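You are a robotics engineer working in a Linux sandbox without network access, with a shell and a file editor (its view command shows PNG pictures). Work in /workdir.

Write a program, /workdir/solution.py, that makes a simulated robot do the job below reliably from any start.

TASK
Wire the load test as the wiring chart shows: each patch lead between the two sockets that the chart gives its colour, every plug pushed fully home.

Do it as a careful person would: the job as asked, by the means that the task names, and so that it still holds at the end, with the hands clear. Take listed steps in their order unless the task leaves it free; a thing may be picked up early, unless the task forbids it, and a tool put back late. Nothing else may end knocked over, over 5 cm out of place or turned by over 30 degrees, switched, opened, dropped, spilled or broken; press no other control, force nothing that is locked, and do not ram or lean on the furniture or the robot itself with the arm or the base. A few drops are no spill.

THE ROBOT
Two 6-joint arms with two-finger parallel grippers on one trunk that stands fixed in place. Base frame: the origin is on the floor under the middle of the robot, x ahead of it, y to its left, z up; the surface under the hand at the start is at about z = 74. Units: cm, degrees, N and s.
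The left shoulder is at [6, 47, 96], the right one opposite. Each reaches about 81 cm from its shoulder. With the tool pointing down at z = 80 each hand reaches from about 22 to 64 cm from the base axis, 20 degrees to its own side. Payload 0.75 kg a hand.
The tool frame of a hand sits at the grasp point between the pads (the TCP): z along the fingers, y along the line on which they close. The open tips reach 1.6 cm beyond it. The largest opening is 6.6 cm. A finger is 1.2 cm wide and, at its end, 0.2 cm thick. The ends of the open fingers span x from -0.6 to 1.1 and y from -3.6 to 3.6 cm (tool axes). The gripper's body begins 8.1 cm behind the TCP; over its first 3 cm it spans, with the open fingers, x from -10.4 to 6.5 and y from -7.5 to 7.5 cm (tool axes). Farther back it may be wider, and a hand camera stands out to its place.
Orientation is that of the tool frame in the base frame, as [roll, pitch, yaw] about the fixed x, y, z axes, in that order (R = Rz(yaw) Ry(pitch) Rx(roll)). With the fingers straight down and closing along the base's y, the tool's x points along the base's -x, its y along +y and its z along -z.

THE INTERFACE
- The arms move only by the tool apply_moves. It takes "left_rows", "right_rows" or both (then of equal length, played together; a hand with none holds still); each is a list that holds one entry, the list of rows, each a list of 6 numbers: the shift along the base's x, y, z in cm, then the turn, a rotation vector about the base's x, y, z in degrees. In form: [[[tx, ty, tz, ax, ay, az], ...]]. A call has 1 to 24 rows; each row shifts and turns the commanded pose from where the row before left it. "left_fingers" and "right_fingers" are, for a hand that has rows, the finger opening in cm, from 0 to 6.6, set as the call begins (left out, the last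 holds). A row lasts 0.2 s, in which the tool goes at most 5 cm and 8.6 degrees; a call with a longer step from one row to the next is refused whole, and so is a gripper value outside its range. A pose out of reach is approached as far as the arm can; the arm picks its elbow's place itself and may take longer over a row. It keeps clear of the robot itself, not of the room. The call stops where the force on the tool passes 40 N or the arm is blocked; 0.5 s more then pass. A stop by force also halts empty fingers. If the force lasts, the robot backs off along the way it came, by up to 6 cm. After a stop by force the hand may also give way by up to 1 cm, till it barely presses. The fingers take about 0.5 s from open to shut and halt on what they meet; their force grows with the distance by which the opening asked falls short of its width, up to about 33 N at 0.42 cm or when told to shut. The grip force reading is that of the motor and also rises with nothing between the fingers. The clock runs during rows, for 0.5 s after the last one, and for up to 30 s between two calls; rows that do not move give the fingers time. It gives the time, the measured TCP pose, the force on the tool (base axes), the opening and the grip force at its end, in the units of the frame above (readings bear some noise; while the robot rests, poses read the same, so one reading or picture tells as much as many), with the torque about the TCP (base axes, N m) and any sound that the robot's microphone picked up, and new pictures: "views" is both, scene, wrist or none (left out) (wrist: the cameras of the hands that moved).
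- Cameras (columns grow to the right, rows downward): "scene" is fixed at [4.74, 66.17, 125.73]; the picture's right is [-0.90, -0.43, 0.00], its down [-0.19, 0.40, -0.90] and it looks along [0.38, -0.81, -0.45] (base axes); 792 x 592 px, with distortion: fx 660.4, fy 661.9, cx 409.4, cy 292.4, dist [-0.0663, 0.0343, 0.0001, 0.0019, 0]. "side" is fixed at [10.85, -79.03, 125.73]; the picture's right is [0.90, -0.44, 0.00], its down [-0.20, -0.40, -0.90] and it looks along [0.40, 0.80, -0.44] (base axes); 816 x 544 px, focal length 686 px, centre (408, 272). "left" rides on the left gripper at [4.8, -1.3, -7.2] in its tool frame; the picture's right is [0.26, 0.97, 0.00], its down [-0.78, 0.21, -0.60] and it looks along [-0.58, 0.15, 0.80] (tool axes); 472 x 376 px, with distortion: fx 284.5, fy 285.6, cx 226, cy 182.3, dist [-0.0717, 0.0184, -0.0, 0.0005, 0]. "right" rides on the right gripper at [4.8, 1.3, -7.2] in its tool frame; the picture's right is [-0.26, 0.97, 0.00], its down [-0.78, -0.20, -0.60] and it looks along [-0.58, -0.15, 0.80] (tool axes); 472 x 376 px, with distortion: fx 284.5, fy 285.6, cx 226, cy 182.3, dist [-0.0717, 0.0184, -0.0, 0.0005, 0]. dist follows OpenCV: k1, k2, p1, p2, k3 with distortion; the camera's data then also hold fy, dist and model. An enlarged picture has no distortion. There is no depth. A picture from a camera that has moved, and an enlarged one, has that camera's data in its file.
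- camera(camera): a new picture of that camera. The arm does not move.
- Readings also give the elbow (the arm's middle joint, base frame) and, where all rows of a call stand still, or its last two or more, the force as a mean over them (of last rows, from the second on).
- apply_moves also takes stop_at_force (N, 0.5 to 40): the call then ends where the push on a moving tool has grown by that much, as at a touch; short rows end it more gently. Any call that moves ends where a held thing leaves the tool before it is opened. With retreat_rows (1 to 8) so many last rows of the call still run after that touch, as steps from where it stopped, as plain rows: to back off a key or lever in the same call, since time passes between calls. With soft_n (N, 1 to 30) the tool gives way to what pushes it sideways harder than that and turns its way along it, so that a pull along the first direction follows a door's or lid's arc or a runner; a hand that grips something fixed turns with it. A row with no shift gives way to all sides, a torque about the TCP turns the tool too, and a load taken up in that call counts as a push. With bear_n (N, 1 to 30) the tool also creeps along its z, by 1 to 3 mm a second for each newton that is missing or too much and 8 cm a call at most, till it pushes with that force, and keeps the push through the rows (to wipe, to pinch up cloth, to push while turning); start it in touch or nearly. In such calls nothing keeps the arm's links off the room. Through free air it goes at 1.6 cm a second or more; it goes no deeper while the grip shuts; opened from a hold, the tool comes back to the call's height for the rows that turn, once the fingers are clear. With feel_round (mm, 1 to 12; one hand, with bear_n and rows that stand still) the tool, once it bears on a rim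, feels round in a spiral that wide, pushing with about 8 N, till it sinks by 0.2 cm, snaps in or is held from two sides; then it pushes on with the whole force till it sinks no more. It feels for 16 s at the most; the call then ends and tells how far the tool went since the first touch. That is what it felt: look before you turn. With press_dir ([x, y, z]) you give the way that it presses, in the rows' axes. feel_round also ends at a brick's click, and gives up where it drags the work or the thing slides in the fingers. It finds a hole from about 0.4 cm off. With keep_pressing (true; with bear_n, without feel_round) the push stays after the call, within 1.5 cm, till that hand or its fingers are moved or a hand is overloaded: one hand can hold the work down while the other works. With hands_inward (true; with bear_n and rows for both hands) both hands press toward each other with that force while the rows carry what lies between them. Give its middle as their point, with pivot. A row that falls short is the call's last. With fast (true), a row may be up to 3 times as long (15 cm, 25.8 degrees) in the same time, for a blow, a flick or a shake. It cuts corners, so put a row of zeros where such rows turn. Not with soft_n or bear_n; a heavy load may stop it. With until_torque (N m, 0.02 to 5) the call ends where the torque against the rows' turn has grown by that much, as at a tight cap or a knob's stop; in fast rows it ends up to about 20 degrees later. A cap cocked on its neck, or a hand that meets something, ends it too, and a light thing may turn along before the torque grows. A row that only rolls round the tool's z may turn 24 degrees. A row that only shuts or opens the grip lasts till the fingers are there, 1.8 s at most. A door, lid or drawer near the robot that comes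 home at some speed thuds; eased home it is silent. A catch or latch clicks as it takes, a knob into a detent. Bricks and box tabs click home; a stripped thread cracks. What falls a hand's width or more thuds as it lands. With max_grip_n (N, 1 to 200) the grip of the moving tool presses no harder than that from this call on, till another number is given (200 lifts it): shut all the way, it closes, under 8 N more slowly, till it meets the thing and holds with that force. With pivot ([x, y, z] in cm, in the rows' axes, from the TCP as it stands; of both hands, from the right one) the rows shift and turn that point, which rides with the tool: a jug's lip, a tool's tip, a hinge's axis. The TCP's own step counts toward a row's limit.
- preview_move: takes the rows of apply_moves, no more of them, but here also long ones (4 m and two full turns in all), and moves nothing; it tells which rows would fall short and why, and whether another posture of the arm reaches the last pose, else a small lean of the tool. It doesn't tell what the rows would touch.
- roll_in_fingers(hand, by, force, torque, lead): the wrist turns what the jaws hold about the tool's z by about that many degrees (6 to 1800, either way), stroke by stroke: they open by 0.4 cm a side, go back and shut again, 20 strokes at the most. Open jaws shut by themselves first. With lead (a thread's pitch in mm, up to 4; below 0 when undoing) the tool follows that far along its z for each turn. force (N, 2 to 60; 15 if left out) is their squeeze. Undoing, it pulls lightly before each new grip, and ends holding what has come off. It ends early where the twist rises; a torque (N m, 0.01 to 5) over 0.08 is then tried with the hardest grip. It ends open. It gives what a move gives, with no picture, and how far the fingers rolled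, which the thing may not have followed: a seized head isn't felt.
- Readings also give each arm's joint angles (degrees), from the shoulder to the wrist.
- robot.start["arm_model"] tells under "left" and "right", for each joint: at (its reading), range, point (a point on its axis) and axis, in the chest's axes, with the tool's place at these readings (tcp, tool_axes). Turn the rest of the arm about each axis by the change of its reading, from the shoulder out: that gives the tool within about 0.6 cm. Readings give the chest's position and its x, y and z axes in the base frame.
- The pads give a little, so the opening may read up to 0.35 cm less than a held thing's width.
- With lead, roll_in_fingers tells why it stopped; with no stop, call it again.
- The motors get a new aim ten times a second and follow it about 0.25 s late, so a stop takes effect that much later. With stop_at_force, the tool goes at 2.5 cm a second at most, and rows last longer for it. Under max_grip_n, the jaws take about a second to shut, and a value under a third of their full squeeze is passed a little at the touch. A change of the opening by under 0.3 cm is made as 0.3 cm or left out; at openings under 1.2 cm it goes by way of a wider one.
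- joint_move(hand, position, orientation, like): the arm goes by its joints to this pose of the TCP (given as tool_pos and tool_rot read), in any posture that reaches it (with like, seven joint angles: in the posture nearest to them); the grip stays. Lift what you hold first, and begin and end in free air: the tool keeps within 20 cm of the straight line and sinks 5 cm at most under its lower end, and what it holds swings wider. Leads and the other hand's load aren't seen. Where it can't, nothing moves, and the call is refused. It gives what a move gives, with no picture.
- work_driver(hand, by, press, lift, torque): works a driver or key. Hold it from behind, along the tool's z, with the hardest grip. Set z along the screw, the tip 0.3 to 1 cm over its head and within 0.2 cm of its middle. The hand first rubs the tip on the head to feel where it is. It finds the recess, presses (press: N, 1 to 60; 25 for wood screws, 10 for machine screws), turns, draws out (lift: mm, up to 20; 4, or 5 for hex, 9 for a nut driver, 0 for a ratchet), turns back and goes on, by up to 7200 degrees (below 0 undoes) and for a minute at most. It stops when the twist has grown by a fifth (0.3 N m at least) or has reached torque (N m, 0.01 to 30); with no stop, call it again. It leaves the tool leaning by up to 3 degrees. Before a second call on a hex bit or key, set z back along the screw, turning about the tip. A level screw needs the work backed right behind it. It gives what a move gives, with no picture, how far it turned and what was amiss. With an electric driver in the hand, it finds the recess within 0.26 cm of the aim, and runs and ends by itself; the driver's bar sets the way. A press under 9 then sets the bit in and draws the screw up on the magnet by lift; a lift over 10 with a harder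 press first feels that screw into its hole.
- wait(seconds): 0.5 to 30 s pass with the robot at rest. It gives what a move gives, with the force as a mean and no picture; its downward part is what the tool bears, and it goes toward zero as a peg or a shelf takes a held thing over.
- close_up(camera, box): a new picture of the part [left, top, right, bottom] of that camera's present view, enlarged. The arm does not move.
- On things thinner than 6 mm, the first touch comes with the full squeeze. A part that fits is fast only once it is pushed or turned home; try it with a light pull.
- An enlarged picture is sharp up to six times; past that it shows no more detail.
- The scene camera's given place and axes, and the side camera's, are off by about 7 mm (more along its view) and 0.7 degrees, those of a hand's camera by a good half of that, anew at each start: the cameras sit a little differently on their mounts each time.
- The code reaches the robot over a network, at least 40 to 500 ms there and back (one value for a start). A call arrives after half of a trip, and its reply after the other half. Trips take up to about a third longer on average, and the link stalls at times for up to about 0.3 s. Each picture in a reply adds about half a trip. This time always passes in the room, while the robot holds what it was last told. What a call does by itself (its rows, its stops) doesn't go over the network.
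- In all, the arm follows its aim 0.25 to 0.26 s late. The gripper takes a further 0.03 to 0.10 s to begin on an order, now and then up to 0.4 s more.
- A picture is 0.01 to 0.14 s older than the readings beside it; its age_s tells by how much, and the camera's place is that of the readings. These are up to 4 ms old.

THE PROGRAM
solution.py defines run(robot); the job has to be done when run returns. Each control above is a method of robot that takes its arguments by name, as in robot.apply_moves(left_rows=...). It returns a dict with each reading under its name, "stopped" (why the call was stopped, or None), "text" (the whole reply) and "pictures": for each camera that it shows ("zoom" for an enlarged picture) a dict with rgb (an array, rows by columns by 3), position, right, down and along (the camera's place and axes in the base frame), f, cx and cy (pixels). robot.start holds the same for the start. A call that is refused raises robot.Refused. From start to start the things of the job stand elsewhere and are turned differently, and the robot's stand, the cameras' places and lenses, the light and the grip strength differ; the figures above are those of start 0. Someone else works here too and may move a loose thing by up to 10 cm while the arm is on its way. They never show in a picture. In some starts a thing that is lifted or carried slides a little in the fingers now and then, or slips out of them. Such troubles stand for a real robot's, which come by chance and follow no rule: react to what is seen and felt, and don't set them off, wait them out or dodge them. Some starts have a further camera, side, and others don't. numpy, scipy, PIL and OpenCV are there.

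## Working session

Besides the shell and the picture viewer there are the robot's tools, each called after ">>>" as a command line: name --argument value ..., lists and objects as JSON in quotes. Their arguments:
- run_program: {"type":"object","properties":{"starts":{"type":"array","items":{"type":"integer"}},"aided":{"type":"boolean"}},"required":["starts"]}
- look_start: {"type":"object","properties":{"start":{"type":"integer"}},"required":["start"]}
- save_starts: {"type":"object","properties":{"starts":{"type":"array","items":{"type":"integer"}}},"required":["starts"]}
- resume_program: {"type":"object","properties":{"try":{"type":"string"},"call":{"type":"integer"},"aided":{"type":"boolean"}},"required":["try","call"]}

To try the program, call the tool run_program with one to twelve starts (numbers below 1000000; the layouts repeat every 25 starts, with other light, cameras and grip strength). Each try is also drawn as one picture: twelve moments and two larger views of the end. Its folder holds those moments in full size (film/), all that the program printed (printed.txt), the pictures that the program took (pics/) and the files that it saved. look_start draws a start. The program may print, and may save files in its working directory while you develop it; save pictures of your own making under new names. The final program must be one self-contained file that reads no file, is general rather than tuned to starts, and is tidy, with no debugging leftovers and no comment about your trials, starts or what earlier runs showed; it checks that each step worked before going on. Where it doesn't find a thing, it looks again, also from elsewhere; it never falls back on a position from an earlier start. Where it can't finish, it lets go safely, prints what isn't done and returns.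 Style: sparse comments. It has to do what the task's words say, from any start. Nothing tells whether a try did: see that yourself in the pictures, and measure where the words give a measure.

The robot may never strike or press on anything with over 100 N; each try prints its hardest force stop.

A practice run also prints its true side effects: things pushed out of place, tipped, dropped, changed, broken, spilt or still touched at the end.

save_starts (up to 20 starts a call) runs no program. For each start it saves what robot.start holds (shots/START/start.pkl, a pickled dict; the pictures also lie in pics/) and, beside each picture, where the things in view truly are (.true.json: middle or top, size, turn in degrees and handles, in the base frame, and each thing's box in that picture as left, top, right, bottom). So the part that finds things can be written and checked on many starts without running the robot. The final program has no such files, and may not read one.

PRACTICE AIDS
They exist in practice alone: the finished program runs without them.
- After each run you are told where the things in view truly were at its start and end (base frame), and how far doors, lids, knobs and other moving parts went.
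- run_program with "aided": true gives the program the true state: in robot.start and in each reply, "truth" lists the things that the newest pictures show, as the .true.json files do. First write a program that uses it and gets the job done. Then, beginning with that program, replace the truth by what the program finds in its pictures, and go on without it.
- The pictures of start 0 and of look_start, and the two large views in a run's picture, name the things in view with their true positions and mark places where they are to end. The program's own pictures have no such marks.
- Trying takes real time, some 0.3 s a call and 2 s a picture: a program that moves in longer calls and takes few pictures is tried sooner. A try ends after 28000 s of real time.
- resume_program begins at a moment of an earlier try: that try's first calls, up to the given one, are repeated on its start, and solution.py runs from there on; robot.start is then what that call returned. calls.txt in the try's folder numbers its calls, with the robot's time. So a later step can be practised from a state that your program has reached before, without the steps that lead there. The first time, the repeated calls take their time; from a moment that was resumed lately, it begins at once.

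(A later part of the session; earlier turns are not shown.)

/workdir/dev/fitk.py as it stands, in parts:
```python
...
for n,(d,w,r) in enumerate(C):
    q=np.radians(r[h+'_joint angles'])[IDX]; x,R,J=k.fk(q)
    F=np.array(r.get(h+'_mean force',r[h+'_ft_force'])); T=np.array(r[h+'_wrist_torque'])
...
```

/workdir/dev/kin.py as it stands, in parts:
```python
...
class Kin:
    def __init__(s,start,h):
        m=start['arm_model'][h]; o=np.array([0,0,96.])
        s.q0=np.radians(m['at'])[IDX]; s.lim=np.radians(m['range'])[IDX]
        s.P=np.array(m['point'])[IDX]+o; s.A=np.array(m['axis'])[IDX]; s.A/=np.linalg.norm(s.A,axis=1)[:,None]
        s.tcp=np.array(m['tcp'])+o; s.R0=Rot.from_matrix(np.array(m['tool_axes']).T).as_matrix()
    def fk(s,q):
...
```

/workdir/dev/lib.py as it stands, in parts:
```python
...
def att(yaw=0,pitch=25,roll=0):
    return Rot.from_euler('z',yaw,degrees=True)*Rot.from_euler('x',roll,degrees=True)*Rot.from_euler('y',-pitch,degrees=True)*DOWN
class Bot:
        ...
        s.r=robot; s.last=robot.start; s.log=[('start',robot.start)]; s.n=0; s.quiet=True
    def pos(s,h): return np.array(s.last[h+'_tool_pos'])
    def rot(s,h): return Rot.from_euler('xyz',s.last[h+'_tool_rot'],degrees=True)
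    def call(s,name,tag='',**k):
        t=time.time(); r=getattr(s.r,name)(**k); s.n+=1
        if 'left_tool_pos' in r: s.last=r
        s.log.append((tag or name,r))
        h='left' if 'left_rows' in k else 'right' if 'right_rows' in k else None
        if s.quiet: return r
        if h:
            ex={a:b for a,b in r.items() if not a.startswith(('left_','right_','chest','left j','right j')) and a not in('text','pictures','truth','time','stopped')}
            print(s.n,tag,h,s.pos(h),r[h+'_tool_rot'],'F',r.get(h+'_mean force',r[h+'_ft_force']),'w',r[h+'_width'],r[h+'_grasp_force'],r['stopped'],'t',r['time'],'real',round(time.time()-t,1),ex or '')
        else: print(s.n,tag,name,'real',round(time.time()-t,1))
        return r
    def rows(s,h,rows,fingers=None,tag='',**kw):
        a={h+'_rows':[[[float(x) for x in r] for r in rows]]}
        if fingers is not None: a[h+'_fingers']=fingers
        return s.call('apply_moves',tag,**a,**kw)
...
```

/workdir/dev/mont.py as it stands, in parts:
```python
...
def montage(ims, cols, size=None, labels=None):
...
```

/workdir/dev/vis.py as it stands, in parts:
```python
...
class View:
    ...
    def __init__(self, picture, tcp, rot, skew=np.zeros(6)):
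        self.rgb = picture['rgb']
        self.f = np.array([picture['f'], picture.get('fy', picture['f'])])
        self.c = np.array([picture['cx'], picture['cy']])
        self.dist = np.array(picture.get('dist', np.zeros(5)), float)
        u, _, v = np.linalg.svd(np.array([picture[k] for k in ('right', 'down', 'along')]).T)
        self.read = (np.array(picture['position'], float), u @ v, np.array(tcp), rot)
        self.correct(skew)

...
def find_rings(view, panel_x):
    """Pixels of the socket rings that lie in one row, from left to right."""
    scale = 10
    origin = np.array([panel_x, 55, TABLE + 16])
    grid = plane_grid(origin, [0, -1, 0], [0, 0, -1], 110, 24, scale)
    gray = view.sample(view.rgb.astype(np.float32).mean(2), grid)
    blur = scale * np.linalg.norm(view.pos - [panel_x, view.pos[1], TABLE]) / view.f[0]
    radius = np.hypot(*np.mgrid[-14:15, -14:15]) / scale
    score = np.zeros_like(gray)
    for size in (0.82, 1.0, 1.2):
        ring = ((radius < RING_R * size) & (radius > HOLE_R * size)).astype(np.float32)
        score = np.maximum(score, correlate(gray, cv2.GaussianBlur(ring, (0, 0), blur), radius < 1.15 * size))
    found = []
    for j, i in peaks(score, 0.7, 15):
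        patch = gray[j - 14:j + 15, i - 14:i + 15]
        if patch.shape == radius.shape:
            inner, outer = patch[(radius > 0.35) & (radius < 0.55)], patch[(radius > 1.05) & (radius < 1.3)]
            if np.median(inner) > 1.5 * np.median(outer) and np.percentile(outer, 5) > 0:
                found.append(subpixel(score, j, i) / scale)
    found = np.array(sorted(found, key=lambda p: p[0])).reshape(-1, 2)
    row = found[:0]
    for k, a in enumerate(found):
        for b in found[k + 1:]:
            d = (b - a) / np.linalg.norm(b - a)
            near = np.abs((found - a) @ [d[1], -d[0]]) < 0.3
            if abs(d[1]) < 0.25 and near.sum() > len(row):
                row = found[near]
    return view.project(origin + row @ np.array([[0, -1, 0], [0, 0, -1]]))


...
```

View /workdir/v/a.png

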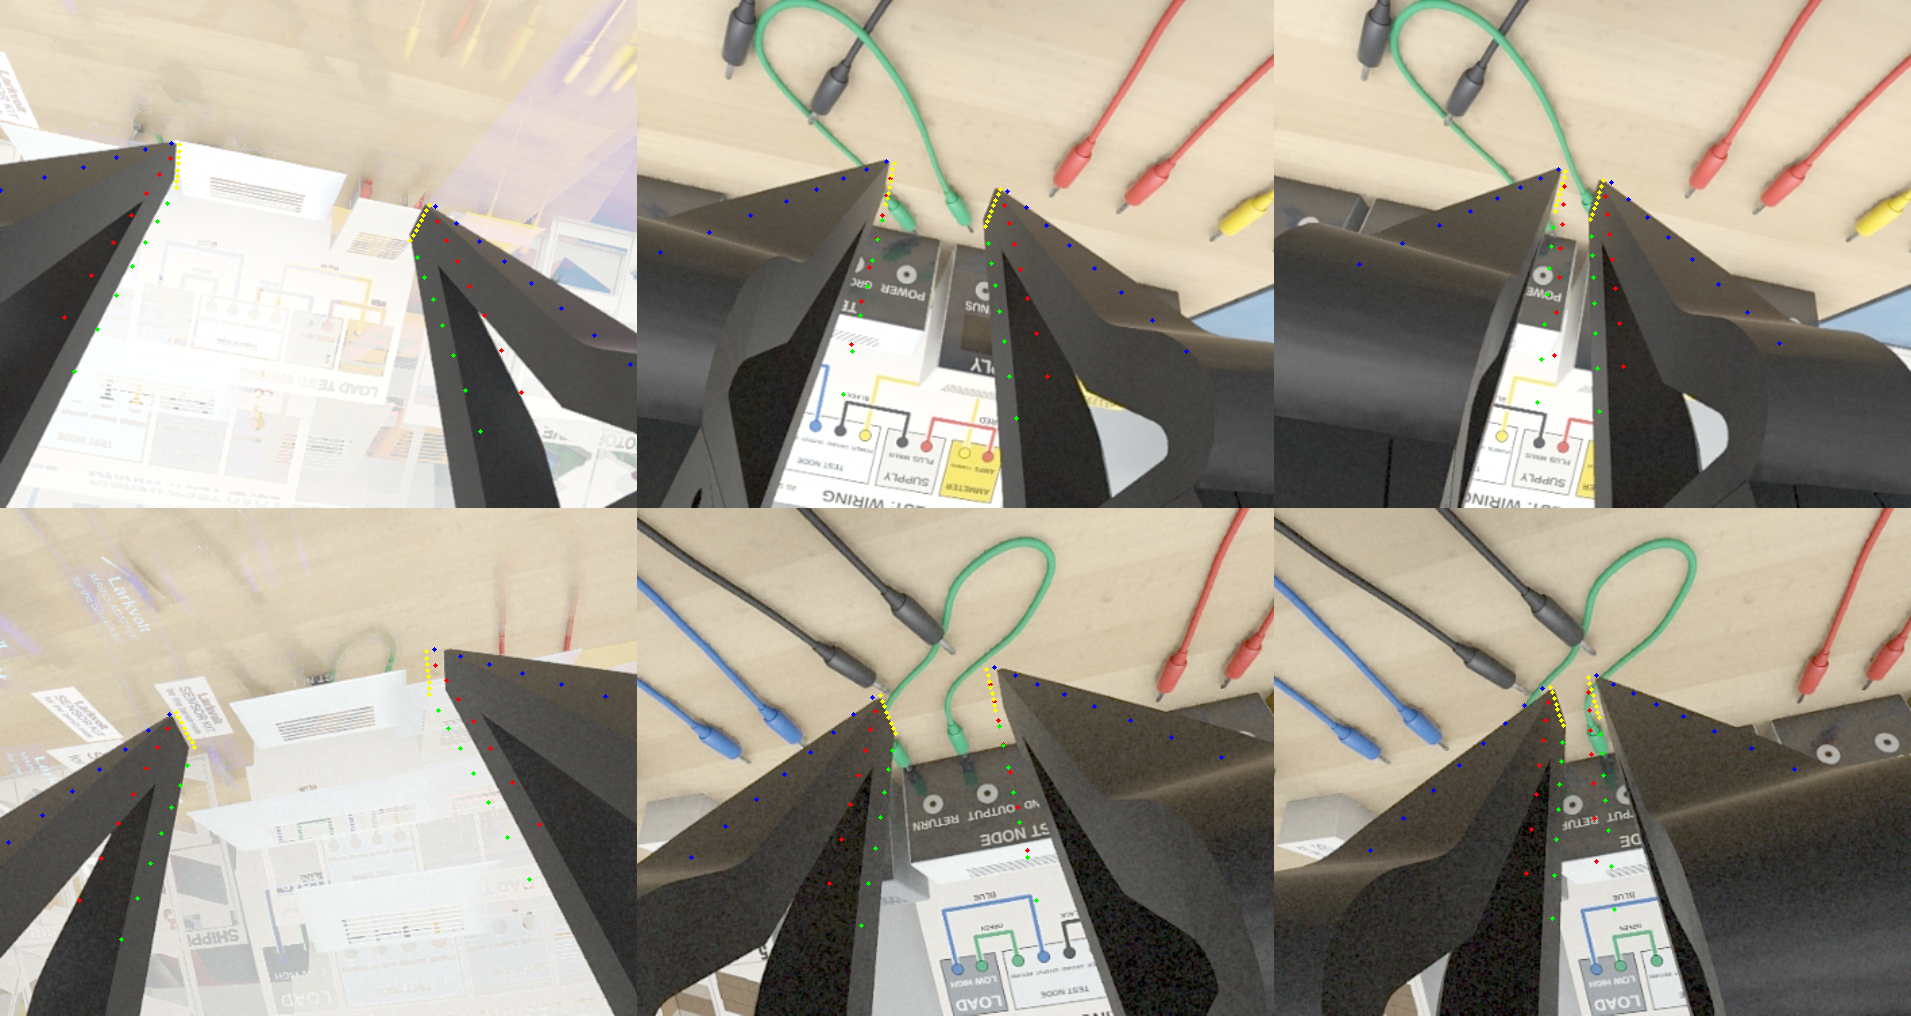

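```bash
cd /workdir; cat > dev/p1_base.py <<'E'
"""Wire the load test: read the chart, then plug each lead into its two sockets."""
from itertools import product

import cv2
import numpy as np
from scipy.optimize import least_squares
from scipy.spatial.transform import Rotation as Rot

COLOURS = ('red', 'yellow', 'green', 'blue', 'black')
SOCKETS = 2 * len(COLOURS)
TABLE = 74.0
RING_R, HOLE_R = 0.75, 0.24
BARREL_R, BARREL_HALF, PIN_R, PIN_TIP = 0.59, 1.5, 0.2, 3.1
X, Y, Z = np.eye(3)

JOINTS = [0, 1, 3, 4, 5, 6]
PLAY = np.radians([0.2, 0.7, 0.5, 0.15, 0.2, 0.1])
STIFFNESS = np.degrees([1.22, 4.6, 5.5, 0.95, 1.85, 0.5]) * 100
OFFSET_SPREAD = np.radians([0.9, 0.35, 0.35, 2.5, 1.5, 2.3])
OPEN = 6.6


class Failed(Exception):
    """A step did not work; the caller may try it another way."""


def unit(v):
    return v / np.linalg.norm(v, axis=-1, keepdims=True)


def heading(yaw):
    yaw = np.radians(yaw)
    return np.stack([np.cos(yaw), np.sin(yaw), np.zeros_like(yaw)], -1)


def attitude(yaw=0.0, pitch=0.0, roll=0.0):
    """Fingers down, leaning forward by pitch, rolled about the heading."""
    return Rot.from_euler('ZXY', [yaw, roll, 180 - pitch], degrees=True)


def climb(score, start, steps, shrinks=(1, 0.4, 0.15)):
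    """Coarse-to-fine grid search; score takes many trials at once."""
    grid = np.array(list(product(range(-2, 3), repeat=len(start)))) * steps
    best = np.array(start, float)
    for shrink in shrinks:
        trials = best + grid * shrink
        values = score(trials, shrink)
        best = trials[values.argmax()]
    return best, values.max()


class Arm:
    """One arm, moved and located by its calibrated kinematics."""

    def __init__(self, robot, name):
        self.robot, self.name = robot, name
        self.side = 1 if name == 'left' else -1
        model, chest = robot.start['arm_model'][name], np.array(robot.start['chest position'])
        self.rest = np.radians(model['at'])[JOINTS]
        self.points = np.array(model['point'])[JOINTS] + chest
        self.axes = unit(np.array(model['axis'])[JOINTS])
        self.tool = np.array(model['tcp']) + chest, Rot.from_matrix(np.array(model['tool_axes']).T).as_matrix()
        self.offsets, self.mount, self.slack = np.zeros(6), np.zeros(3), np.zeros(6)
        self.table = TABLE
        self.read(robot.start)

    def read(self, reply):
        self.reply = reply
        self.q = np.radians(reply[self.name + '_joint angles'])[JOINTS]
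        self.width = reply[self.name + '_width']
        self.force = np.array(reply.get(self.name + '_mean force', reply[self.name + '_ft_force']))
        self.reading = (np.array(reply[self.name + '_tool_pos']),
                        Rot.from_euler('xyz', reply[self.name + '_tool_rot'], degrees=True))
        self.pos, self.rot = self.true_pose(self.q, *self.reading)

    def forward(self, q):
        turn, shift, points, axes = np.eye(3), np.zeros(3), [], []
        for point, axis, step in zip(self.points, self.axes,
                                     Rot.from_rotvec(self.axes * (q - self.rest)[:, None]).as_matrix()):
            points.append(turn @ point + shift)
            axes.append(turn @ axis)
            shift = shift + turn @ (point - step @ point)
            turn = turn @ step
        pos = turn @ self.tool[0] + shift
        return pos, turn @ self.tool[1], np.vstack([np.cross(axes, pos - points).T, np.transpose(axes)])

    def error(self, q, offsets=None):
        """Shift and turn from the read pose to the true one."""
        p0, r0, _ = self.forward(q)
        p1, r1, _ = self.forward(q + (self.offsets if offsets is None else offsets))
        return p1 - p0, Rot.from_matrix(r1 @ r0.T)

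    def true_pose(self, q, pos, rot):
        shift, turn = self.error(q)
        return pos + shift, turn * rot

    def joint_change(self, shift, turn):
        """How the joints move when the tool shifts and turns along a straight line."""
        q, weights = self.q.copy(), np.array([1, 1, 1, 20, 20, 20])
        p0, r0, _ = self.forward(q)
        count = int(max(np.linalg.norm(shift) / 2, np.linalg.norm(turn) / 0.05)) + 1
        for part in np.r_[np.linspace(0, 1, count + 1)[1:], 1, 1]:
            p, r, jac = self.forward(q)
            miss = np.r_[p0 + shift * part - p, (Rot.from_rotvec(turn * part) * Rot.from_matrix(r0 @ r.T)).as_rotvec()]
            jac = jac * weights[:, None]
            q += np.linalg.solve(jac.T @ jac + 0.3 * np.eye(6), jac.T @ (miss * weights))
        return q - self.q

    def posture(self, pos, rot):
        """Share of the arm's full stretch, and the wrist's bend (degrees) in the arm's plane and across it."""
        shoulder, elbow, wrist = self.points[[1, 2, 4]]
        upper, lower = np.linalg.norm(elbow - shoulder), np.linalg.norm(wrist - elbow)
        along = rot.apply(Z)
        span = pos - along * np.linalg.norm(self.tool[0] - wrist) - shoulder
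        length, out = np.linalg.norm(span), unit(span * [1, 1, 0])
        forearm = np.arcsin(span[2] / length) - np.arccos(
            min(1.0, (length ** 2 + lower ** 2 - upper ** 2) / (2 * length * lower)))
        return (length / (upper + lower), np.degrees(forearm - np.arctan2(along[2], along @ out)),
                np.degrees(np.arcsin(np.cross(out, along)[2])))

    def send(self, rows, fingers=None, look=False, **options):
        options[self.name + '_rows'] = [np.asarray(rows, float).tolist()]
        if fingers is not None:
            options[self.name + '_fingers'] = fingers
        if look:
            options['views'] = 'wrist'
        self.read(self.robot.apply_moves(**options))
        return self.reply

    def rows(self, shift, turn, step):
        count = int(max(np.linalg.norm(shift) / step, np.degrees(np.linalg.norm(turn)) / 7.5)) + 1
        return [np.r_[shift, np.degrees(turn)] / count] * count

    def move(self, pos, rot=None, step=4.0, rest=1, **options):
        """Straight to a true pose, taking up the play of the joints on the way."""
        rot = self.rot if rot is None else rot
        change = self.joint_change(pos - self.pos, (rot * self.rot.inv()).as_rotvec())
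        shift, turn = self.error(self.q + change)
        lean = np.tanh(change / np.radians(0.2))
        slack = PLAY * lean + self.slack * (1 - np.abs(lean))
        extra = self.forward(self.q + change)[2] @ slack - self.forward(self.q)[2] @ self.slack
        self.slack = slack
        rows = self.rows(pos - shift - self.reading[0] + extra[:3],
                         (turn.inv() * rot * self.reading[1].inv()).as_rotvec() + extra[3:], step)
        rows += [np.zeros(6)] * rest
        while len(rows) > 24:
            self.send(rows[:12], options.get('fingers'))
            rows = rows[12:]
        return self.send(rows, **options)

    def grip(self, width, look=False):
        return self.send(np.zeros((4, 6)), width, look)

    def compliance(self, point):
        """Shift and turn of the command that raise the push at point by one newton along each axis."""
        jac = self.forward(self.q)[2]
        at_point = jac[:3] + np.cross(jac[3:].T, point - self.pos).T
        return (jac / STIFFNESS) @ at_point.T * np.array([1, 1, 1, 180 / np.pi, 180 / np.pi, 180 / np.pi])[:, None]

    def view(self):
        return View(self, self.reply['pictures'][self.name])

    def zoom(self, points, margin):
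        """An enlarged picture that holds these points."""
        size = np.array(self.robot.start['pictures'][self.name]['rgb'].shape[1::-1])
        lens = self.robot.start['pictures'][self.name]
        wide = View(self, lens, self.camera_pose())
        uv = wide.project(points)
        half = size * min(max((np.ptp(uv, axis=0) / 2 + margin) / size), 0.5)
        middle = np.clip((uv.min(0) + uv.max(0)) / 2, half, size - half)
        reply = self.robot.close_up(camera=self.name, box=np.r_[middle - half, middle + half].tolist())
        return View(self, reply['pictures']['zoom'])

    def camera_pose(self):
        start = self.robot.start
        picture = start['pictures'][self.name]
        turn = self.reading[1] * Rot.from_euler('xyz', start[self.name + '_tool_rot'], degrees=True).inv()
        return (self.reading[0] + turn.apply(np.subtract(picture['position'], start[self.name + '_tool_pos'])),
                turn.apply([picture[k] for k in ('right', 'down', 'along')]))


class View:
    """A wrist picture with its camera at the calibrated place."""

    def __init__(self, arm, picture, pose=None):
        self.arm, self.rgb = arm, picture['rgb']
        self.f = np.array([picture['f'], picture.get('fy', picture['f'])])
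        self.centre = np.array([picture['cx'], picture['cy']])
        self.k1, self.k2 = picture.get('dist', (0, 0))[:2]
        pos, axes = pose or (picture['position'], [picture[k] for k in ('right', 'down', 'along')])
        self.taken = arm.q, arm.reading, np.array(pos), Rot.from_matrix(np.transpose(axes))
        self.place()

    def place(self, offsets=None):
        q, (tcp, rot), pos, axes = self.taken
        shift, turn = self.arm.error(q, offsets)
        self.tcp, self.rot = tcp + shift, turn * rot
        self.pos = self.tcp + turn.apply(pos - tcp) + self.rot.apply(self.arm.mount)
        self.axes = (turn * axes).as_matrix()

    def project(self, points):
        c = (np.asarray(points) - self.pos) @ self.axes
        n = c[..., :2] / np.maximum(c[..., 2:], 1e-3)
        r2 = np.minimum((n * n).sum(-1, keepdims=True), 2.0)
        return n * (1 + self.k1 * r2 + self.k2 * r2 * r2) * self.f + self.centre

    def hit(self, pixels, axis, value):
        """Where the rays of these pixels meet the plane on which coordinate axis has that value."""
        n = bent = (np.asarray(pixels, float) - self.centre) / self.f
        for _ in range(5):
            r2 = (n * n).sum(-1, keepdims=True)
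            n = bent / (1 + self.k1 * r2 + self.k2 * r2 * r2)
        ray = np.concatenate([n, np.ones_like(n[..., :1])], -1) @ self.axes.T
        return self.pos + ray * ((value - self.pos[axis]) / ray[..., axis:axis + 1])

    def sample(self, image, points):
        uv = self.project(points).astype(np.float32)
        return cv2.remap(image, uv[..., 0], uv[..., 1], cv2.INTER_LINEAR)


def plane_grid(origin, across, down, width, height, scale):
    i, j = np.meshgrid(np.arange(int(width * scale)), np.arange(int(height * scale)))
    return origin + (i[..., None] * across + j[..., None] * down) / scale


def peaks(score, least, gap):
    top = (score >= cv2.dilate(score, np.ones((gap, gap), np.uint8))) & (score > least)
    top[[0, -1]] = top[:, [0, -1]] = False
    return np.argwhere(top)


def subpixel(score, j, i):
    def offset(a, b, c):
        return 0.5 * (a - c) / min(a - 2 * b + c, -1e-9)
    return np.array([i + offset(*score[j, i - 1:i + 2]), j + offset(*score[j - 1:j + 2, i])])


def correlate(image, template, support):
    t = (template - template[support].mean()) * support
    box = support.astype(np.float32) / support.sum()
    mean = cv2.filter2D(image, -1, box)
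    spread = np.sqrt(np.maximum(cv2.filter2D(image * image, -1, box) - mean * mean, 25))
    return cv2.filter2D(image, -1, (t / np.sqrt((t * t).sum() * support.sum())).astype(np.float32)) / spread


def find_rings(view, panel_x):
    """Pixels of the socket rings that lie in one row, from left to right."""
    scale, origin = 10, np.array([panel_x, 55, TABLE + 16])
    gray = view.sample(view.rgb.astype(np.float32).mean(2), plane_grid(origin, -Y, -Z, 110, 24, scale))
    blur = scale * np.linalg.norm(view.pos - [panel_x, view.pos[1], TABLE]) / view.f[0]
    radius = np.hypot(*np.mgrid[-14:15, -14:15]) / scale
    score = np.zeros_like(gray)
    for size in (0.82, 1.0, 1.2):
        ring = ((radius < RING_R * size) & (radius > HOLE_R * size)).astype(np.float32)
        score = np.maximum(score, correlate(gray, cv2.GaussianBlur(ring, (0, 0), blur), radius < 1.15 * size))
    found = []
    for j, i in peaks(score, 0.7, 15):
        patch = gray[j - 14:j + 15, i - 14:i + 15]
        if patch.shape == radius.shape:
            inner, outer = patch[(radius > 0.35) & (radius < 0.55)], patch[(radius > 1.05) & (radius < 1.3)]
            if np.median(inner) > 1.5 * np.median(outer) and np.percentile(outer, 5) > 0:
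                found.append(subpixel(score, j, i) / scale)
    found = np.array(sorted(found, key=lambda p: p[0])).reshape(-1, 2)
    row = found[:0]
    for k, a in enumerate(found):
        for b in found[k + 1:]:
            d = unit(b - a)
            near = np.abs((found - a) @ [d[1], -d[0]]) < 0.3
            if abs(d[1]) < 0.25 and near.sum() > len(row):
                row = found[near]
    return view.project(origin - row @ [Y, Z])


def match_row(view, pixels, sockets, doubt):
    """Which socket each ring is, from the pattern of their gaps; None if that is not clear."""
    if len(pixels) < 2:
        return None
    seen, known = view.hit(pixels, 0, sockets[:, 0].mean())[:, 1], sockets[:, 1]
    fits = []
    for i in range(len(known)):
        for j in range(i + len(seen) - 1, len(known)):
            stretch = (known[j] - known[i]) / (seen[-1] - seen[0])
            mapped = known[i] + stretch * (seen - seen[0])
            index = np.abs(mapped[:, None] - known).argmin(1)
            cost = (((mapped - known[index]) / 0.35) ** 2).sum() + (np.log(stretch) / (0.03 * doubt)) ** 2
            fits.append((cost + ((mapped - seen).mean() / doubt) ** 2, tuple(index)))
    fits.sort()
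    if fits and fits[0][0] < 25 and not any(c < fits[0][0] + 6 and k != fits[0][1] for c, k in fits):
        return np.array(fits[0][1])
    return None


def fit_rig(arms, sightings, sockets):
    """Socket places that explain all ring sightings; sets the joint offsets of the arms as well."""
    def places(p):
        y = p[15:]
        return np.c_[p[12] + p[14] * (y - y.mean()), y, np.full(len(y), p[13])]

    def misfit(p):
        out = [p[:12], p[14:15] / 0.02]
        for view, pixels, index in sightings:
            offsets = p[:12].reshape(2, 6)[arms.index(view.arm)] * OFFSET_SPREAD
            view.place(offsets)
            out.append((view.project(places(p)[index]) - pixels).ravel() * 2 / np.sqrt(len(index)))
            out.append((view.tcp - view.taken[1][0]) / 1.5)
        return np.concatenate(out)

    first = np.r_[np.concatenate([arm.offsets / OFFSET_SPREAD for arm in arms]),
                  sockets[:, 0].mean(), sockets[:, 2].mean(), 0, sockets[:, 1]]
    p = least_squares(misfit, first, loss='soft_l1', ftol=1e-4).x
    for arm, offsets in zip(arms, p[:12].reshape(2, 6)):
        arm.offsets = offsets * OFFSET_SPREAD
        arm.read(arm.reply)
    return places(p)


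def calibrate_fingers(arm, views):
    """Find what the open fingers hide, and from their tips where the camera really sits."""
    brightest = cv2.GaussianBlur(np.max([v.rgb for v in views], 0).max(2), (0, 0), 1)
    labels = cv2.connectedComponents((brightest < 0.5 * np.median(brightest[:60])).astype(np.uint8))[1]
    view, fingers, corners, tips = views[0], np.zeros(labels.shape, bool), [], []
    for side in (-1, 1):
        tip, inward, shank = view.tcp + view.rot.apply(
            [[0.6, side * OPEN / 2, 1.6], [1.6, side * (OPEN / 2 - 1), 1.6], [0.6, side * (OPEN / 2 + 0.8), -0.5]])
        u, v = view.project(shank).astype(int)
        near = labels[v - 15:v + 15, u - 15:u + 15]
        if not near.any():
            raise Failed('the fingers are not seen')
        finger = labels == np.bincount(near[near > 0]).argmax()
        pixels = np.argwhere(finger)[:, ::-1]
        pixels = pixels[np.linalg.norm(pixels - view.project(tip), axis=1) < 45]
        way = unit(view.project(inward) - view.project(tip))
        corners.append(pixels[np.argsort(pixels @ way)[-3:]].mean(0) + 1.5 * way)
        tips.append(tip)
        fingers |= finger

    def misfit(mount):
        return np.r_[(view.project(tips - view.rot.apply(mount)) - corners).ravel(), mount / 0.5]

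    arm.mount = arm.mount + least_squares(misfit, np.zeros(3)).x
    arm.clear = cv2.dilate(fingers.astype(np.uint8), np.ones((7, 7), np.uint8)) == 0
    for view in views:
        view.place()


E
cat > /tmp/t10.py <<'E'
import sys; sys.path.insert(0,'/workdir/dev')
from p1_base import *; import pickle,time,types
import lib
np.set_printoptions(precision=2,suppress=True,linewidth=170)
print((attitude(20,25,-10)*lib.att(20,25,-10).inv()).magnitude())
for s in range(1,7):
    L=pickle.load(open(f'/workdir/runs/013_start{s}/log.pkl','rb')); rb=types.SimpleNamespace(start=L[0][1]); arms=[Arm(rb,h) for h in('left','right')]; V=[]
    for tag,r in L:
        if tag in('start','A','B','D'):
            for a in arms:
                if a.name in r['pictures']: a.read(r); V.append(a.view())
    for a in arms: calibrate_fingers(a,[v for v in V if v.arm is a])
    P=[find_rings(v,52) for v in V]; t=time.time()
    v,p=[x for x in zip(V,P) if len(x[1])==10][0]; S=v.hit(p,0,52.)
    for n,doubt in((5,4),(2,1)):
        for v in V: v.place()
        sight=[(v,p,match_row(v,p,S,doubt)) for v,p in zip(V,P) if len(p)>=n]; sight=[x for x in sight if x[2] is not None]
        S=fit_rig(arms,sight,S)
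    print(s,len(sight),S[0],S[-1],round(time.time()-t,1),'res',[round(float(np.abs(v.project(S[k])-p).mean()),1) for v,p,k in sight])
    for a in arms: print('    ',a.mount,np.degrees(a.offsets))
    pickle.dump([(a.mount,a.offsets,a.clear) for a in arms]+[S],open(f'/tmp/cal{s}.pkl','wb'))
a=arms[0]; print(a.compliance(a.pos+[1,0,-1.3])[:,0]*4)
E
python3 /tmp/t10.py
```

```text
1.2590794595551715e-16
1 8 [52.18 25.71 78.05] [ 51.82 -20.78  78.05] 1.3 res [0.1, 0.2, 0.2, 0.2, 0.1, 0.2, 0.1, 0.2]
     [-0.46 -0.31  0.4 ] [-0.39 -0.02 -0.03  1.52 -1.48 -0.91]
     [-0.31 -0.27  0.34] [-0.33  0.    0.05  0.09  0.18  1.88]
2 7 [52.22 21.28 77.95] [ 52.29 -25.27  77.95] 1.3 res [0.2, 0.2, 0.1, 0.3, 0.1, 0.2, 0.2]
     [-0.23  0.2  -0.15] [ 1.49  0.14 -0.   -4.12 -2.02 -1.96]
     [ 0.54  0.15 -0.17] [ 0.93  0.1  -0.06 -2.49 -1.68  0.46]
3 8 [52.26 30.68 78.5 ] [ 51.52 -15.9   78.5 ] 1.8 res [0.2, 0.2, 0.1, 0.2, 0.3, 0.2, 0.3, 0.2]
     [-0.03  0.11 -0.24] [ 1.1  -0.22 -0.12 -1.12 -1.65 -1.78]
     [-0.68  0.16  0.01] [-0.24 -0.24  0.03 -1.45  1.86 -0.97]
4 8 [52.19 20.98 77.9 ] [ 51.79 -25.73  77.9 ] 1.3 res [0.1, 0.2, 0.1, 0.1, 0.2, 0.3, 0.2, 0.3]
     [-0.74  0.36  0.17] [ 1.25  0.06  0.02 -2.34 -2.1   4.25]
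     [-0.27 -0.25  0.72] [-0.63  0.1   0.04  0.5  -0.12 -1.54]
5 8 [52.26 20.66 78.06] [ 51.82 -25.79  78.06] 1.9 res [0.4, 0.4, 0.3, 0.3, 0.2, 0.4, 0.2, 0.4]
     [ 0.07 -0.12 -0.59] [ 0.16 -0.22  0.22  1.49 -3.03  1.34]
     [-0.3  -0.18  0.06] [-1.1   0.03  0.05  1.05 -0.38 -0.34]
6 8 [51.93 30.76 78.19] [ 51.89 -15.68  78.19] 1.5 res [0.1, 0.2, 0.2, 0.2, 0.1, 0.2, 0.1, 0.1]
     [-0.26 -0.32  0.16] [-1.17 -0.07  0.    3.42 -0.35 -1.53]
     [-0.47 -0.43  0.4 ] [-0.6  -0.12  0.01  1.59  0.02  3.34]
[ 1.15  0.71  0.18  0.05 -0.61  1.01]
```

```bash
cd /workdir; cat > dev/p2_plugs.py <<'E'
def ramp(x, low, high):
    return np.clip((x - low) / (high - low), 0, 1)


def wood_colour(views):
    """The table's colour, which serves as this camera's white balance."""
    pixels = np.concatenate([v.rgb[:80:2, ::2].reshape(-1, 3) for v in views]).astype(np.float32)
    return np.median(pixels[(pixels[:, 0] > 1.08 * pixels[:, 2]) & (pixels[:, 0] < 2.2 * pixels[:, 2])], 0)


def colour_maps(view):
    """For each lead colour, how well each pixel matches it, from 0 to 1."""
    relative = cv2.GaussianBlur(view.rgb.astype(np.float32), (0, 0), 0.7) / view.arm.wood
    r, g, b = np.log(relative + 0.05).transpose(2, 0, 1)
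    maps = {'red': ramp(r - g, 0.2, 0.65),
            'yellow': ramp(np.minimum(r, g) - b, 0.25, 0.65) * ramp(r - g, 0.5, 0.3),
            'green': ramp(g - r, 0.2, 0.65) * ramp(g - b, -0.25, -0.05),
            'blue': ramp(b - g, 0.3, 0.65) * ramp(g - r, 0.1, 0.35)}
    level = relative.mean(2)
    distance = (view.pos[2] - TABLE) / max(-view.axes[2, 2], 0.8)
    size = int(2.4 * view.f[0] / distance) | 1
    around = cv2.morphologyEx(level, cv2.MORPH_CLOSE, np.ones((size, size), np.uint8))
    maps['black'] = ramp(level / (np.minimum(around, 1.1) + 0.02), 0.8, 0.5) * (1 - np.max(list(maps.values()), 0))
    return maps


def outline(view, centre, axis):
    """Points and outward normals on the outlines of many plugs: (barrel, pin)."""
    centre, axis = centre[:, None], axis[:, None]
    sight = unit(centre - view.pos)
    side = unit(np.cross(axis, sight))
    slant = (axis * sight).sum(-1, keepdims=True)
    far, ahead = np.cross(side, axis) * np.sign(slant), unit(axis - slant * sight)

    def flanks(along, radius):
        sign = np.repeat([1, -1], len(along))[:, None]
        return centre + np.tile(along, 2)[:, None] * axis + sign * radius * side, sign * side

    def rim(along, radius, angles):
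        c, s = np.cos(np.radians(angles))[:, None], np.sin(np.radians(angles))[:, None]
        return centre + along * axis + radius * (c * side - s * far), unit(np.abs(slant) * c * side + s * ahead)

    barrel = [flanks(np.linspace(-1.3, 1.3, 7), BARREL_R), rim(BARREL_HALF, BARREL_R, np.linspace(20, 160, 8)),
              flanks(np.array([-2.2]), 0.3), flanks(np.array([-2.8, -3.3]), 0.2)]
    pin = [flanks(np.linspace(2.5, 2.8, 3), PIN_R), rim(PIN_TIP, 0.12, np.linspace(30, 150, 5))]
    return [[np.concatenate(x, 1) for x in zip(*part)] for part in (barrel, pin)]


def lying_score(view, likeness, trials, probe):
    """How well plugs at (x, y, yaw) on the table explain the colour map."""
    centre = np.c_[trials[:, :2], np.full(len(trials), view.arm.table + BARREL_R)]
    axis = heading(trials[:, 2])
    (points, normals), _ = outline(view, centre, axis)
    inside = view.sample(likeness, points - normals * min(probe, 0.2))
    edge = (inside - view.sample(likeness, points + normals * probe)).mean(1)
    core = view.sample(likeness, centre[:, None] + np.array([-1, 0, 1, -2.1, -3.2, 2.7, 3.9])[:, None] * axis[:, None])
    return 0.7 * edge + core @ [0.06, 0.06, 0.06, 0.07, 0.05, -0.06, -0.08]


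def find_plugs(view, likeness, low, high):
    """Plugs of one colour that lie on the table between two corners, as (score, x, y, yaw), best first."""
    scale = 5
    grid = plane_grid(np.r_[low, view.arm.table + BARREL_R], X, Y, *np.subtract(high, low), scale)
    top = view.sample(likeness, grid)
    thick = cv2.GaussianBlur(top, (0, 0), 0.4 * scale) - 0.6 * cv2.GaussianBlur(top, (0, 0), 1.6 * scale)
    spots = sorted(peaks(thick, 0.3, 7), key=lambda p: -thick[tuple(p)])[:14]
    around = np.array(list(product(np.linspace(-1, 1, 7), np.linspace(-1, 1, 7), range(0, 360, 12))))
    found = []
    for j, i in spots:
        trials = around + np.r_[grid[j, i, :2], 0]
        values = lying_score(view, likeness, trials, 0.3)
        if values.max() > 0.3:
            best, value = climb(lambda t, s: lying_score(view, likeness, t, 0.12 + 0.15 * s),
                                trials[values.argmax()], [0.15, 0.15, 4])
            found.append(np.r_[value, best[:2], (best[2] + 180) % 360 - 180])
    kept = []
    for plug in sorted(found, key=lambda p: -p[0]):
        if plug[0] > 0.3 and all(np.linalg.norm(plug[1:3] - other[1:3]) > 1.1 for other in kept):
            kept.append(plug)
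    return kept


E
cat > /tmp/t11.py <<'E'
import sys; sys.path.insert(0,'/workdir/dev')
exec(open('/workdir/dev/p1_base.py').read()+open('/workdir/dev/p2_plugs.py').read())
import pickle,time,types
from mont import montage
np.set_printoptions(precision=2,suppress=True,linewidth=170)
ims=[]
for s in range(1,7):
    L=pickle.load(open(f'/workdir/runs/013_start{s}/log.pkl','rb')); rb=types.SimpleNamespace(start=L[0][1]); arms=[Arm(rb,h) for h in('left','right')]; V=[]
    cal=pickle.load(open(f'/tmp/cal{s}.pkl','rb'))
    for a,c in zip(arms,cal): a.mount,a.offsets,a.clear=c
    for tag,r in L:
        if tag in('start','A','T'):
            for a in arms:
                if a.name in r['pictures']: a.read(r); V.append((tag,a.view(),r))
    for a in arms: a.wood=wood_colour([v for t,v,r in V if v.arm is a])
    for tag,v,r in V:
        if tag=='A': continue
        t=time.time(); M=colour_maps(v); im=v.rgb[:230,:,::-1].copy(); out=[]
        for c in COLOURS:
            T=[t for t in r['truth'] if t['name']==c+' patch plug']
            for p in find_plugs(v,M[c]*v.arm.clear,(18,-45),(51,45)):
                cen=np.r_[p[1:3],74.6]+.8*heading(p[3]); u=v.project([cen-2.3*heading(p[3]),cen+2.3*heading(p[3])]).astype(int)
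                e=min([(np.linalg.norm(cen[:2]-t['centre'][:2]),(p[3]-t['yaw']-90+180)%360-180) for t in T]+[(99,0)])
                cv2.arrowedLine(im,tuple(u[0]),tuple(u[1]),(255,0,255) if e[0]<2 else (255,255,255),1); cv2.putText(im,f'{p[0]*100:.0f}',tuple(u[0]+[4,0]),0,.4,(255,255,255))
                out.append(f'{c[:3]} {p[0]:.2f}/{e[0]:.1f}/{e[1]:.0f}')
        print(s,tag,v.arm.name[0],' '.join(out)); ims.append(im)
cv2.imwrite('/workdir/v/a.png',montage(ims,4))
E
python3 /tmp/t11.py
```

```text
1 start l red 0.90/0.7/0 red 0.88/0.6/-1 yel 0.89/0.7/-1 yel 0.87/0.6/-1 gre 0.91/0.5/-0 gre 0.85/0.6/-1 bla 0.83/0.5/-3 bla 0.77/1.6/-3 bla 0.72/45.4/179 bla 0.53/47.4/-166 bla 0.52/41.1/12 bla 0.52/43.4/174 bla 0.51/40.7/11 bla 0.51/42.7/174 bla 0.51/40.0/11 bla 0.49/39.3/178 bla 0.48/40.2/7 bla 0.47/39.3/-180
1 start r red 0.97/0.6/-1 red 0.41/9.3/177 red 0.40/5.7/172 gre 0.88/0.6/0 gre 0.87/0.5/-0 blu 0.76/0.4/-1 blu 0.73/0.3/-1 bla 0.86/0.6/-0 bla 0.64/23.2/167 bla 0.58/22.0/2 bla 0.53/4.5/2 bla 0.52/21.8/8 bla 0.51/27.1/-93 bla 0.47/13.4/178 bla 0.44/31.4/2 bla 0.43/8.3/3 bla 0.43/8.0/-178 bla 0.42/8.1/2 bla 0.41/6.4/-174 bla 0.40/37.9/-174 bla 0.37/35.9/-169
1 T l red 0.96/0.8/0 red 0.95/0.7/-1 red 0.50/16.0/-168 red 0.47/8.9/-2 red 0.44/11.9/180 red 0.41/6.2/-174 red 0.40/10.5/178 red 0.36/5.3/171 red 0.36/17.2/121 yel 0.94/0.7/0 yel 0.50/4.3/3 yel 0.49/15.8/-174 yel 0.49/15.5/175 yel 0.43/9.8/-2 yel 0.43/11.0/9 yel 0.43/14.7/179 yel 0.40/7.7/8 gre 0.94/0.6/-1 gre 0.53/2.2/7 gre 0.47/14.5/-166 gre 0.32/17.2/-177 bla 0.63/40.3/7 bla 0.61/47.5/13 bla 0.56/43.3/11 bla 0.56/44.6/178 bla 0.54/7.8/3 bla 0.53/41.8/176 bla 0.52/16.6/-172 bla 0.51/10.0/-2 bla 0.49/15.8/-179 bla 0.47/11.3/174 bla 0.43/49.1/40
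1 T r red 0.52/11.9/176 red 0.49/8.9/-4 red 0.48/5.0/5 red 0.46/8.2/3 red 0.45/15.0/179 red 0.44/16.0/169 gre 0.69/1.4/2 gre 0.58/2.2/5 gre 0.48/9.9/178 gre 0.47/9.5/-176 gre 0.41/6.1/-176 blu 0.84/0.4/-1 blu 0.57/0.4/-0 bla 0.88/0.6/-1 bla 0.83/0.6/-0 bla 0.53/23.4/86 bla 0.53/27.4/-95 bla 0.49/34.9/-166 bla 0.47/6.1/-7 bla 0.47/8.1/3 bla 0.46/31.9/10 bla 0.46/9.1/-179 bla 0.43/4.4/180
2 start l red 0.96/0.5/0 red 0.95/0.5/-0 red 0.48/12.5/-179 red 0.39/5.7/174 red 0.37/6.0/173 yel 0.95/0.6/-0 yel 0.94/0.5/0 yel 0.57/16.5/-171 yel 0.49/3.4/-168 yel 0.49/12.3/178 yel 0.44/10.1/-3 yel 0.44/5.6/-2 yel 0.41/6.4/-172 gre 0.96/0.6/-1 gre 0.95/0.6/-1 gre 0.47/6.3/178 gre 0.46/6.0/176 bla 0.65/40.3/-23 bla 0.64/0.7/-4 bla 0.60/41.9/156 bla 0.58/48.1/165 bla 0.51/41.5/156 bla 0.51/40.2/-24 bla 0.51/42.8/150 bla 0.51/40.5/162 bla 0.46/48.5/-120 bla 0.45/40.4/155
2 start r red 0.90/0.6/1 red 0.87/0.6/0 gre 0.80/0.6/1 gre 0.76/0.5/0 blu 0.65/0.5/-1 blu 0.57/0.4/-1 bla 0.89/0.6/0 bla 0.84/0.7/-1 bla 0.52/26.6/-121 bla 0.51/22.8/132 bla 0.48/21.8/-32 bla 0.48/15.4/-169 bla 0.44/8.3/-178 bla 0.43/15.3/-175 bla 0.41/11.3/3 bla 0.40/6.6/-175 bla 0.37/17.0/106 bla 0.34/21.8/-29
2 T l red 0.95/0.5/-0 red 0.95/0.4/0 red 0.43/8.0/178 red 0.41/15.4/177 red 0.40/6.9/-176 red 0.40/8.1/175 red 0.38/6.3/-174 yel 0.94/0.5/0 yel 0.65/0.4/7 yel 0.57/16.4/-174 yel 0.48/6.1/-3 yel 0.44/15.8/173 yel 0.44/7.7/-172 yel 0.43/10.0/177 yel 0.42/10.9/-4 yel 0.40/11.2/-2 gre 0.47/4.0/1 gre 0.47/4.3/-4 gre 0.47/11.6/177 gre 0.46/11.6/179 gre 0.43/10.4/177 gre 0.39/8.1/174 bla 0.66/45.4/149 bla 0.63/40.4/-24 bla 0.59/48.5/-122 bla 0.58/48.6/-109 bla 0.57/41.8/154 bla 0.54/43.3/-30 bla 0.54/53.3/70 bla 0.53/48.3/162 bla 0.49/40.7/-24
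2 T r red 0.47/3.8/-0 gre 0.85/0.4/-1 blu 0.77/0.4/-1 blu 0.35/6.0/179 blu 0.30/1.1/-120 bla 0.81/0.5/0 bla 0.80/0.5/-1 bla 0.54/8.5/-174 bla 0.52/21.4/-36 bla 0.51/16.6/-160 bla 0.49/28.4/-107 bla 0.49/15.4/-161 bla 0.49/15.8/-180 bla 0.46/23.1/66 bla 0.46/8.4/175 bla 0.43/10.8/180 bla 0.40/10.9/171
3 start l gre 0.69/0.9/-1 bla 0.81/37.4/-150 bla 0.53/38.4/29 bla 0.53/39.2/30 bla 0.36/13.3/-170
3 start r red 0.96/0.5/1 red 0.44/7.0/177 gre 0.46/14.6/-180 blu 0.74/0.6/-1 blu 0.68/0.6/-2 bla 0.94/0.5/-1 bla 0.85/0.3/-0 bla 0.53/23.5/-172 bla 0.52/25.7/26 bla 0.52/36.0/-149 bla 0.49/27.4/-67 bla 0.49/34.7/24 bla 0.46/7.4/-172 bla 0.45/35.2/21 bla 0.43/9.3/177 bla 0.39/34.4/25
3 T l red 0.96/0.7/-1 red 0.71/0.9/-6 red 0.51/16.2/-166 red 0.46/15.4/176 red 0.43/7.5/-6 red 0.40/4.2/170 yel 0.94/0.9/1 yel 0.76/1.1/2 yel 0.47/15.9/-172 yel 0.47/15.8/173 yel 0.45/10.6/-174 yel 0.44/7.3/-173 yel 0.43/8.4/-172 yel 0.43/10.4/175 yel 0.43/6.0/-172 gre 0.93/0.9/-2 gre 0.92/0.9/-2 gre 0.45/16.1/-165 gre 0.35/16.3/-77 bla 0.92/0.6/-2 bla 0.77/0.7/-3 bla 0.64/37.7/32 bla 0.59/37.5/-150 bla 0.54/37.6/33 bla 0.53/37.6/-162 bla 0.50/2.7/1 bla 0.49/9.5/174 bla 0.47/8.3/2 bla 0.47/7.6/-175 bla 0.46/13.5/-174
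3 T r gre 0.49/14.2/179 gre 0.48/10.1/1 blu 0.88/0.6/-1 blu 0.84/0.7/-2 bla 0.82/0.9/-1 bla 0.58/1.7/1 bla 0.51/35.3/-160 bla 0.49/7.8/-171 bla 0.49/26.5/-2 bla 0.48/2.8/7 bla 0.48/9.1/-175 bla 0.47/34.6/23 bla 0.46/34.9/20 bla 0.46/26.8/126 bla 0.45/33.7/33
4 start l red 0.95/0.4/-1 red 0.94/0.4/-1 red 0.43/4.3/171 red 0.41/9.6/177 yel 0.93/0.5/0 yel 0.91/0.5/0 yel 0.48/10.6/-177 yel 0.47/14.2/-177 yel 0.40/6.8/-178 yel 0.38/6.3/-173 gre 0.95/0.2/-1 gre 0.49/11.5/128 gre 0.44/5.9/-49 bla 0.72/41.7/159 bla 0.55/47.2/164 bla 0.52/40.9/145 bla 0.51/40.5/-35 bla 0.51/40.6/-35 bla 0.50/40.3/164 bla 0.49/42.2/-21 bla 0.48/52.6/64 bla 0.46/40.8/152 bla 0.46/41.2/-22
4 start r red 0.98/0.4/1 red 0.48/7.7/178 red 0.43/4.2/-177 gre 0.92/0.4/-0 gre 0.44/13.0/145 gre 0.43/13.3/138 gre 0.37/3.7/-25 blu 0.90/0.3/-0 blu 0.90/0.3/-0 bla 0.95/0.3/0 bla 0.66/2.0/178 bla 0.53/21.3/-41 bla 0.52/20.1/140 bla 0.43/20.7/-34 bla 0.42/5.7/171
4 T l red 0.96/0.2/-1 red 0.96/0.3/0 red 0.41/6.6/-177 red 0.41/4.8/171 red 0.40/13.0/-175 yel 0.94/0.4/0 yel 0.50/0.4/4 yel 0.48/16.0/-172 yel 0.48/6.9/5 yel 0.47/15.4/177 yel 0.42/9.4/-174 yel 0.42/6.5/-172 yel 0.41/10.7/177 gre 0.48/10.3/-34 gre 0.38/15.4/164 bla 0.76/43.6/163 bla 0.65/40.6/-22 bla 0.60/48.2/-119 bla 0.58/42.1/151 bla 0.56/48.2/-107 bla 0.54/47.7/-17 bla 0.52/42.5/145 bla 0.51/41.3/162 bla 0.49/53.2/44 bla 0.48/1.6/-12 bla 0.47/43.3/155
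4 T r red 0.49/15.8/-174 red 0.48/7.8/-7 red 0.46/9.5/6 red 0.45/14.9/-180 red 0.43/11.1/-178 gre 0.93/0.3/-0 gre 0.93/0.3/-1 gre 0.40/13.1/150 blu 0.89/0.2/-1 bla 0.85/0.2/-1 bla 0.82/0.3/-2 bla 0.50/25.7/-112 bla 0.49/15.1/-169 bla 0.49/15.9/-179 bla 0.45/19.8/-26 bla 0.44/5.0/169 bla 0.44/7.3/-180 bla 0.44/9.0/-174 bla 0.42/17.4/130
5 start l red 0.87/0.6/0 red 0.84/0.7/-0 yel 0.93/0.7/1 yel 0.93/0.7/0 yel 0.45/10.4/177 gre 0.87/0.5/-1 gre 0.76/0.4/-1 blu 0.86/0.3/-2 bla 0.86/0.6/-1 bla 0.66/40.9/-176 bla 0.64/33.4/13 bla 0.58/42.4/-164 bla 0.53/4.2/-5 bla 0.51/39.3/-180 bla 0.51/35.0/16 bla 0.51/34.5/17 bla 0.50/35.4/16 bla 0.49/12.1/175 bla 0.43/7.5/175 bla 0.38/9.5/21
5 start r red 0.97/0.7/-0 gre 0.45/0.6/-86 gre 0.44/1.0/84 blu 0.91/0.4/0 blu 0.88/0.4/-1 bla 0.71/1.8/1 bla 0.66/2.5/-1 bla 0.49/10.2/-177 bla 0.49/9.8/-177 bla 0.48/29.0/-179 bla 0.48/29.7/92 bla 0.48/28.2/-1 bla 0.47/7.2/177 bla 0.45/6.8/-176
5 T l red 0.89/0.6/-0 red 0.86/0.6/-0 yel 0.94/0.7/0 yel 0.55/1.5/-1 yel 0.47/4.5/171 yel 0.44/3.8/171 yel 0.42/10.3/-175 yel 0.42/7.4/-179 yel 0.39/14.0/-172 gre 0.92/0.3/-1 gre 0.57/2.4/-2 gre 0.43/8.4/175 bla 0.71/43.8/-168 bla 0.64/35.5/13 bla 0.54/42.5/-162 bla 0.53/47.3/100 bla 0.52/41.1/-179 bla 0.52/38.9/-180 bla 0.51/47.3/59 bla 0.49/15.5/-175 bla 0.48/8.9/3 bla 0.46/42.4/-87
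5 T r red 0.53/15.5/-175 red 0.43/6.4/3 red 0.42/14.6/171 red 0.41/13.9/172 red 0.41/11.0/-9 red 0.41/9.7/-178 gre 0.94/0.4/-1 gre 0.57/2.1/-3 gre 0.44/7.2/176 blu 0.88/0.3/-1 blu 0.59/0.2/-1 bla 0.86/0.5/-0 bla 0.85/0.5/-1 bla 0.51/16.6/-164 bla 0.47/6.6/-5 bla 0.46/9.9/7 bla 0.46/10.5/177 bla 0.46/7.0/-177 bla 0.45/28.5/69 bla 0.44/33.7/-86 bla 0.35/16.2/-71 bla 0.30/31.1/161
6 start l red 0.87/0.4/-0 red 0.86/0.4/-1 yel 0.89/0.5/1 yel 0.88/0.5/1 yel 0.45/12.1/-173 gre 0.65/0.5/-1 gre 0.58/0.5/1 bla 0.84/0.6/-1 bla 0.83/0.4/-1 bla 0.70/34.9/-179 bla 0.69/29.2/9 bla 0.53/7.9/-173 bla 0.53/29.3/9 bla 0.52/31.5/177 bla 0.52/30.7/177 bla 0.51/32.6/176 bla 0.49/8.7/-177 bla 0.44/5.0/-5 bla 0.44/6.8/173
6 start r red 0.59/0.4/179 gre 0.96/0.5/1 gre 0.40/0.7/25 blu 0.93/0.4/-1 blu 0.90/0.3/-1 bla 0.69/2.6/-1 bla 0.66/2.0/1 bla 0.61/32.1/-8 bla 0.55/32.3/169 bla 0.54/5.8/-169 bla 0.53/8.0/-176 bla 0.51/41.5/2 bla 0.47/6.2/-6 bla 0.45/10.1/-176 bla 0.39/35.8/-95 bla 0.35/42.5/-168 bla 0.34/36.0/1 bla 0.33/6.3/-8
6 T l red 0.91/0.5/-0 red 0.89/0.5/0 red 0.45/15.7/180 red 0.38/9.2/178 yel 0.59/0.6/5 yel 0.53/13.7/-172 yel 0.49/16.3/176 yel 0.47/16.6/-163 yel 0.47/9.8/1 yel 0.44/7.8/6 yel 0.39/12.1/12 gre 0.92/0.6/0 gre 0.92/0.6/0 gre 0.42/8.7/-175 blu 0.95/0.5/-2 bla 0.85/0.5/-0 bla 0.84/0.6/0 bla 0.62/30.4/9 bla 0.58/33.4/-172 bla 0.54/32.6/13 bla 0.53/8.7/-177 bla 0.52/8.1/-174 bla 0.52/32.7/178 bla 0.51/15.3/-174 bla 0.42/5.2/4
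6 T r gre 0.99/0.6/-0 gre 0.51/2.9/-3 gre 0.48/10.3/180 gre 0.45/6.2/-174 gre 0.44/9.1/-177 gre 0.40/5.6/173 blu 0.95/0.3/-0 blu 0.94/0.4/-0 bla 0.56/6.6/-6 bla 0.55/10.7/8 bla 0.52/14.7/180 bla 0.52/15.2/-178 bla 0.49/9.7/7 bla 0.43/46.4/-174 bla 0.40/44.1/4 bla 0.37/43.0/0 bla 0.31/36.1/153
```

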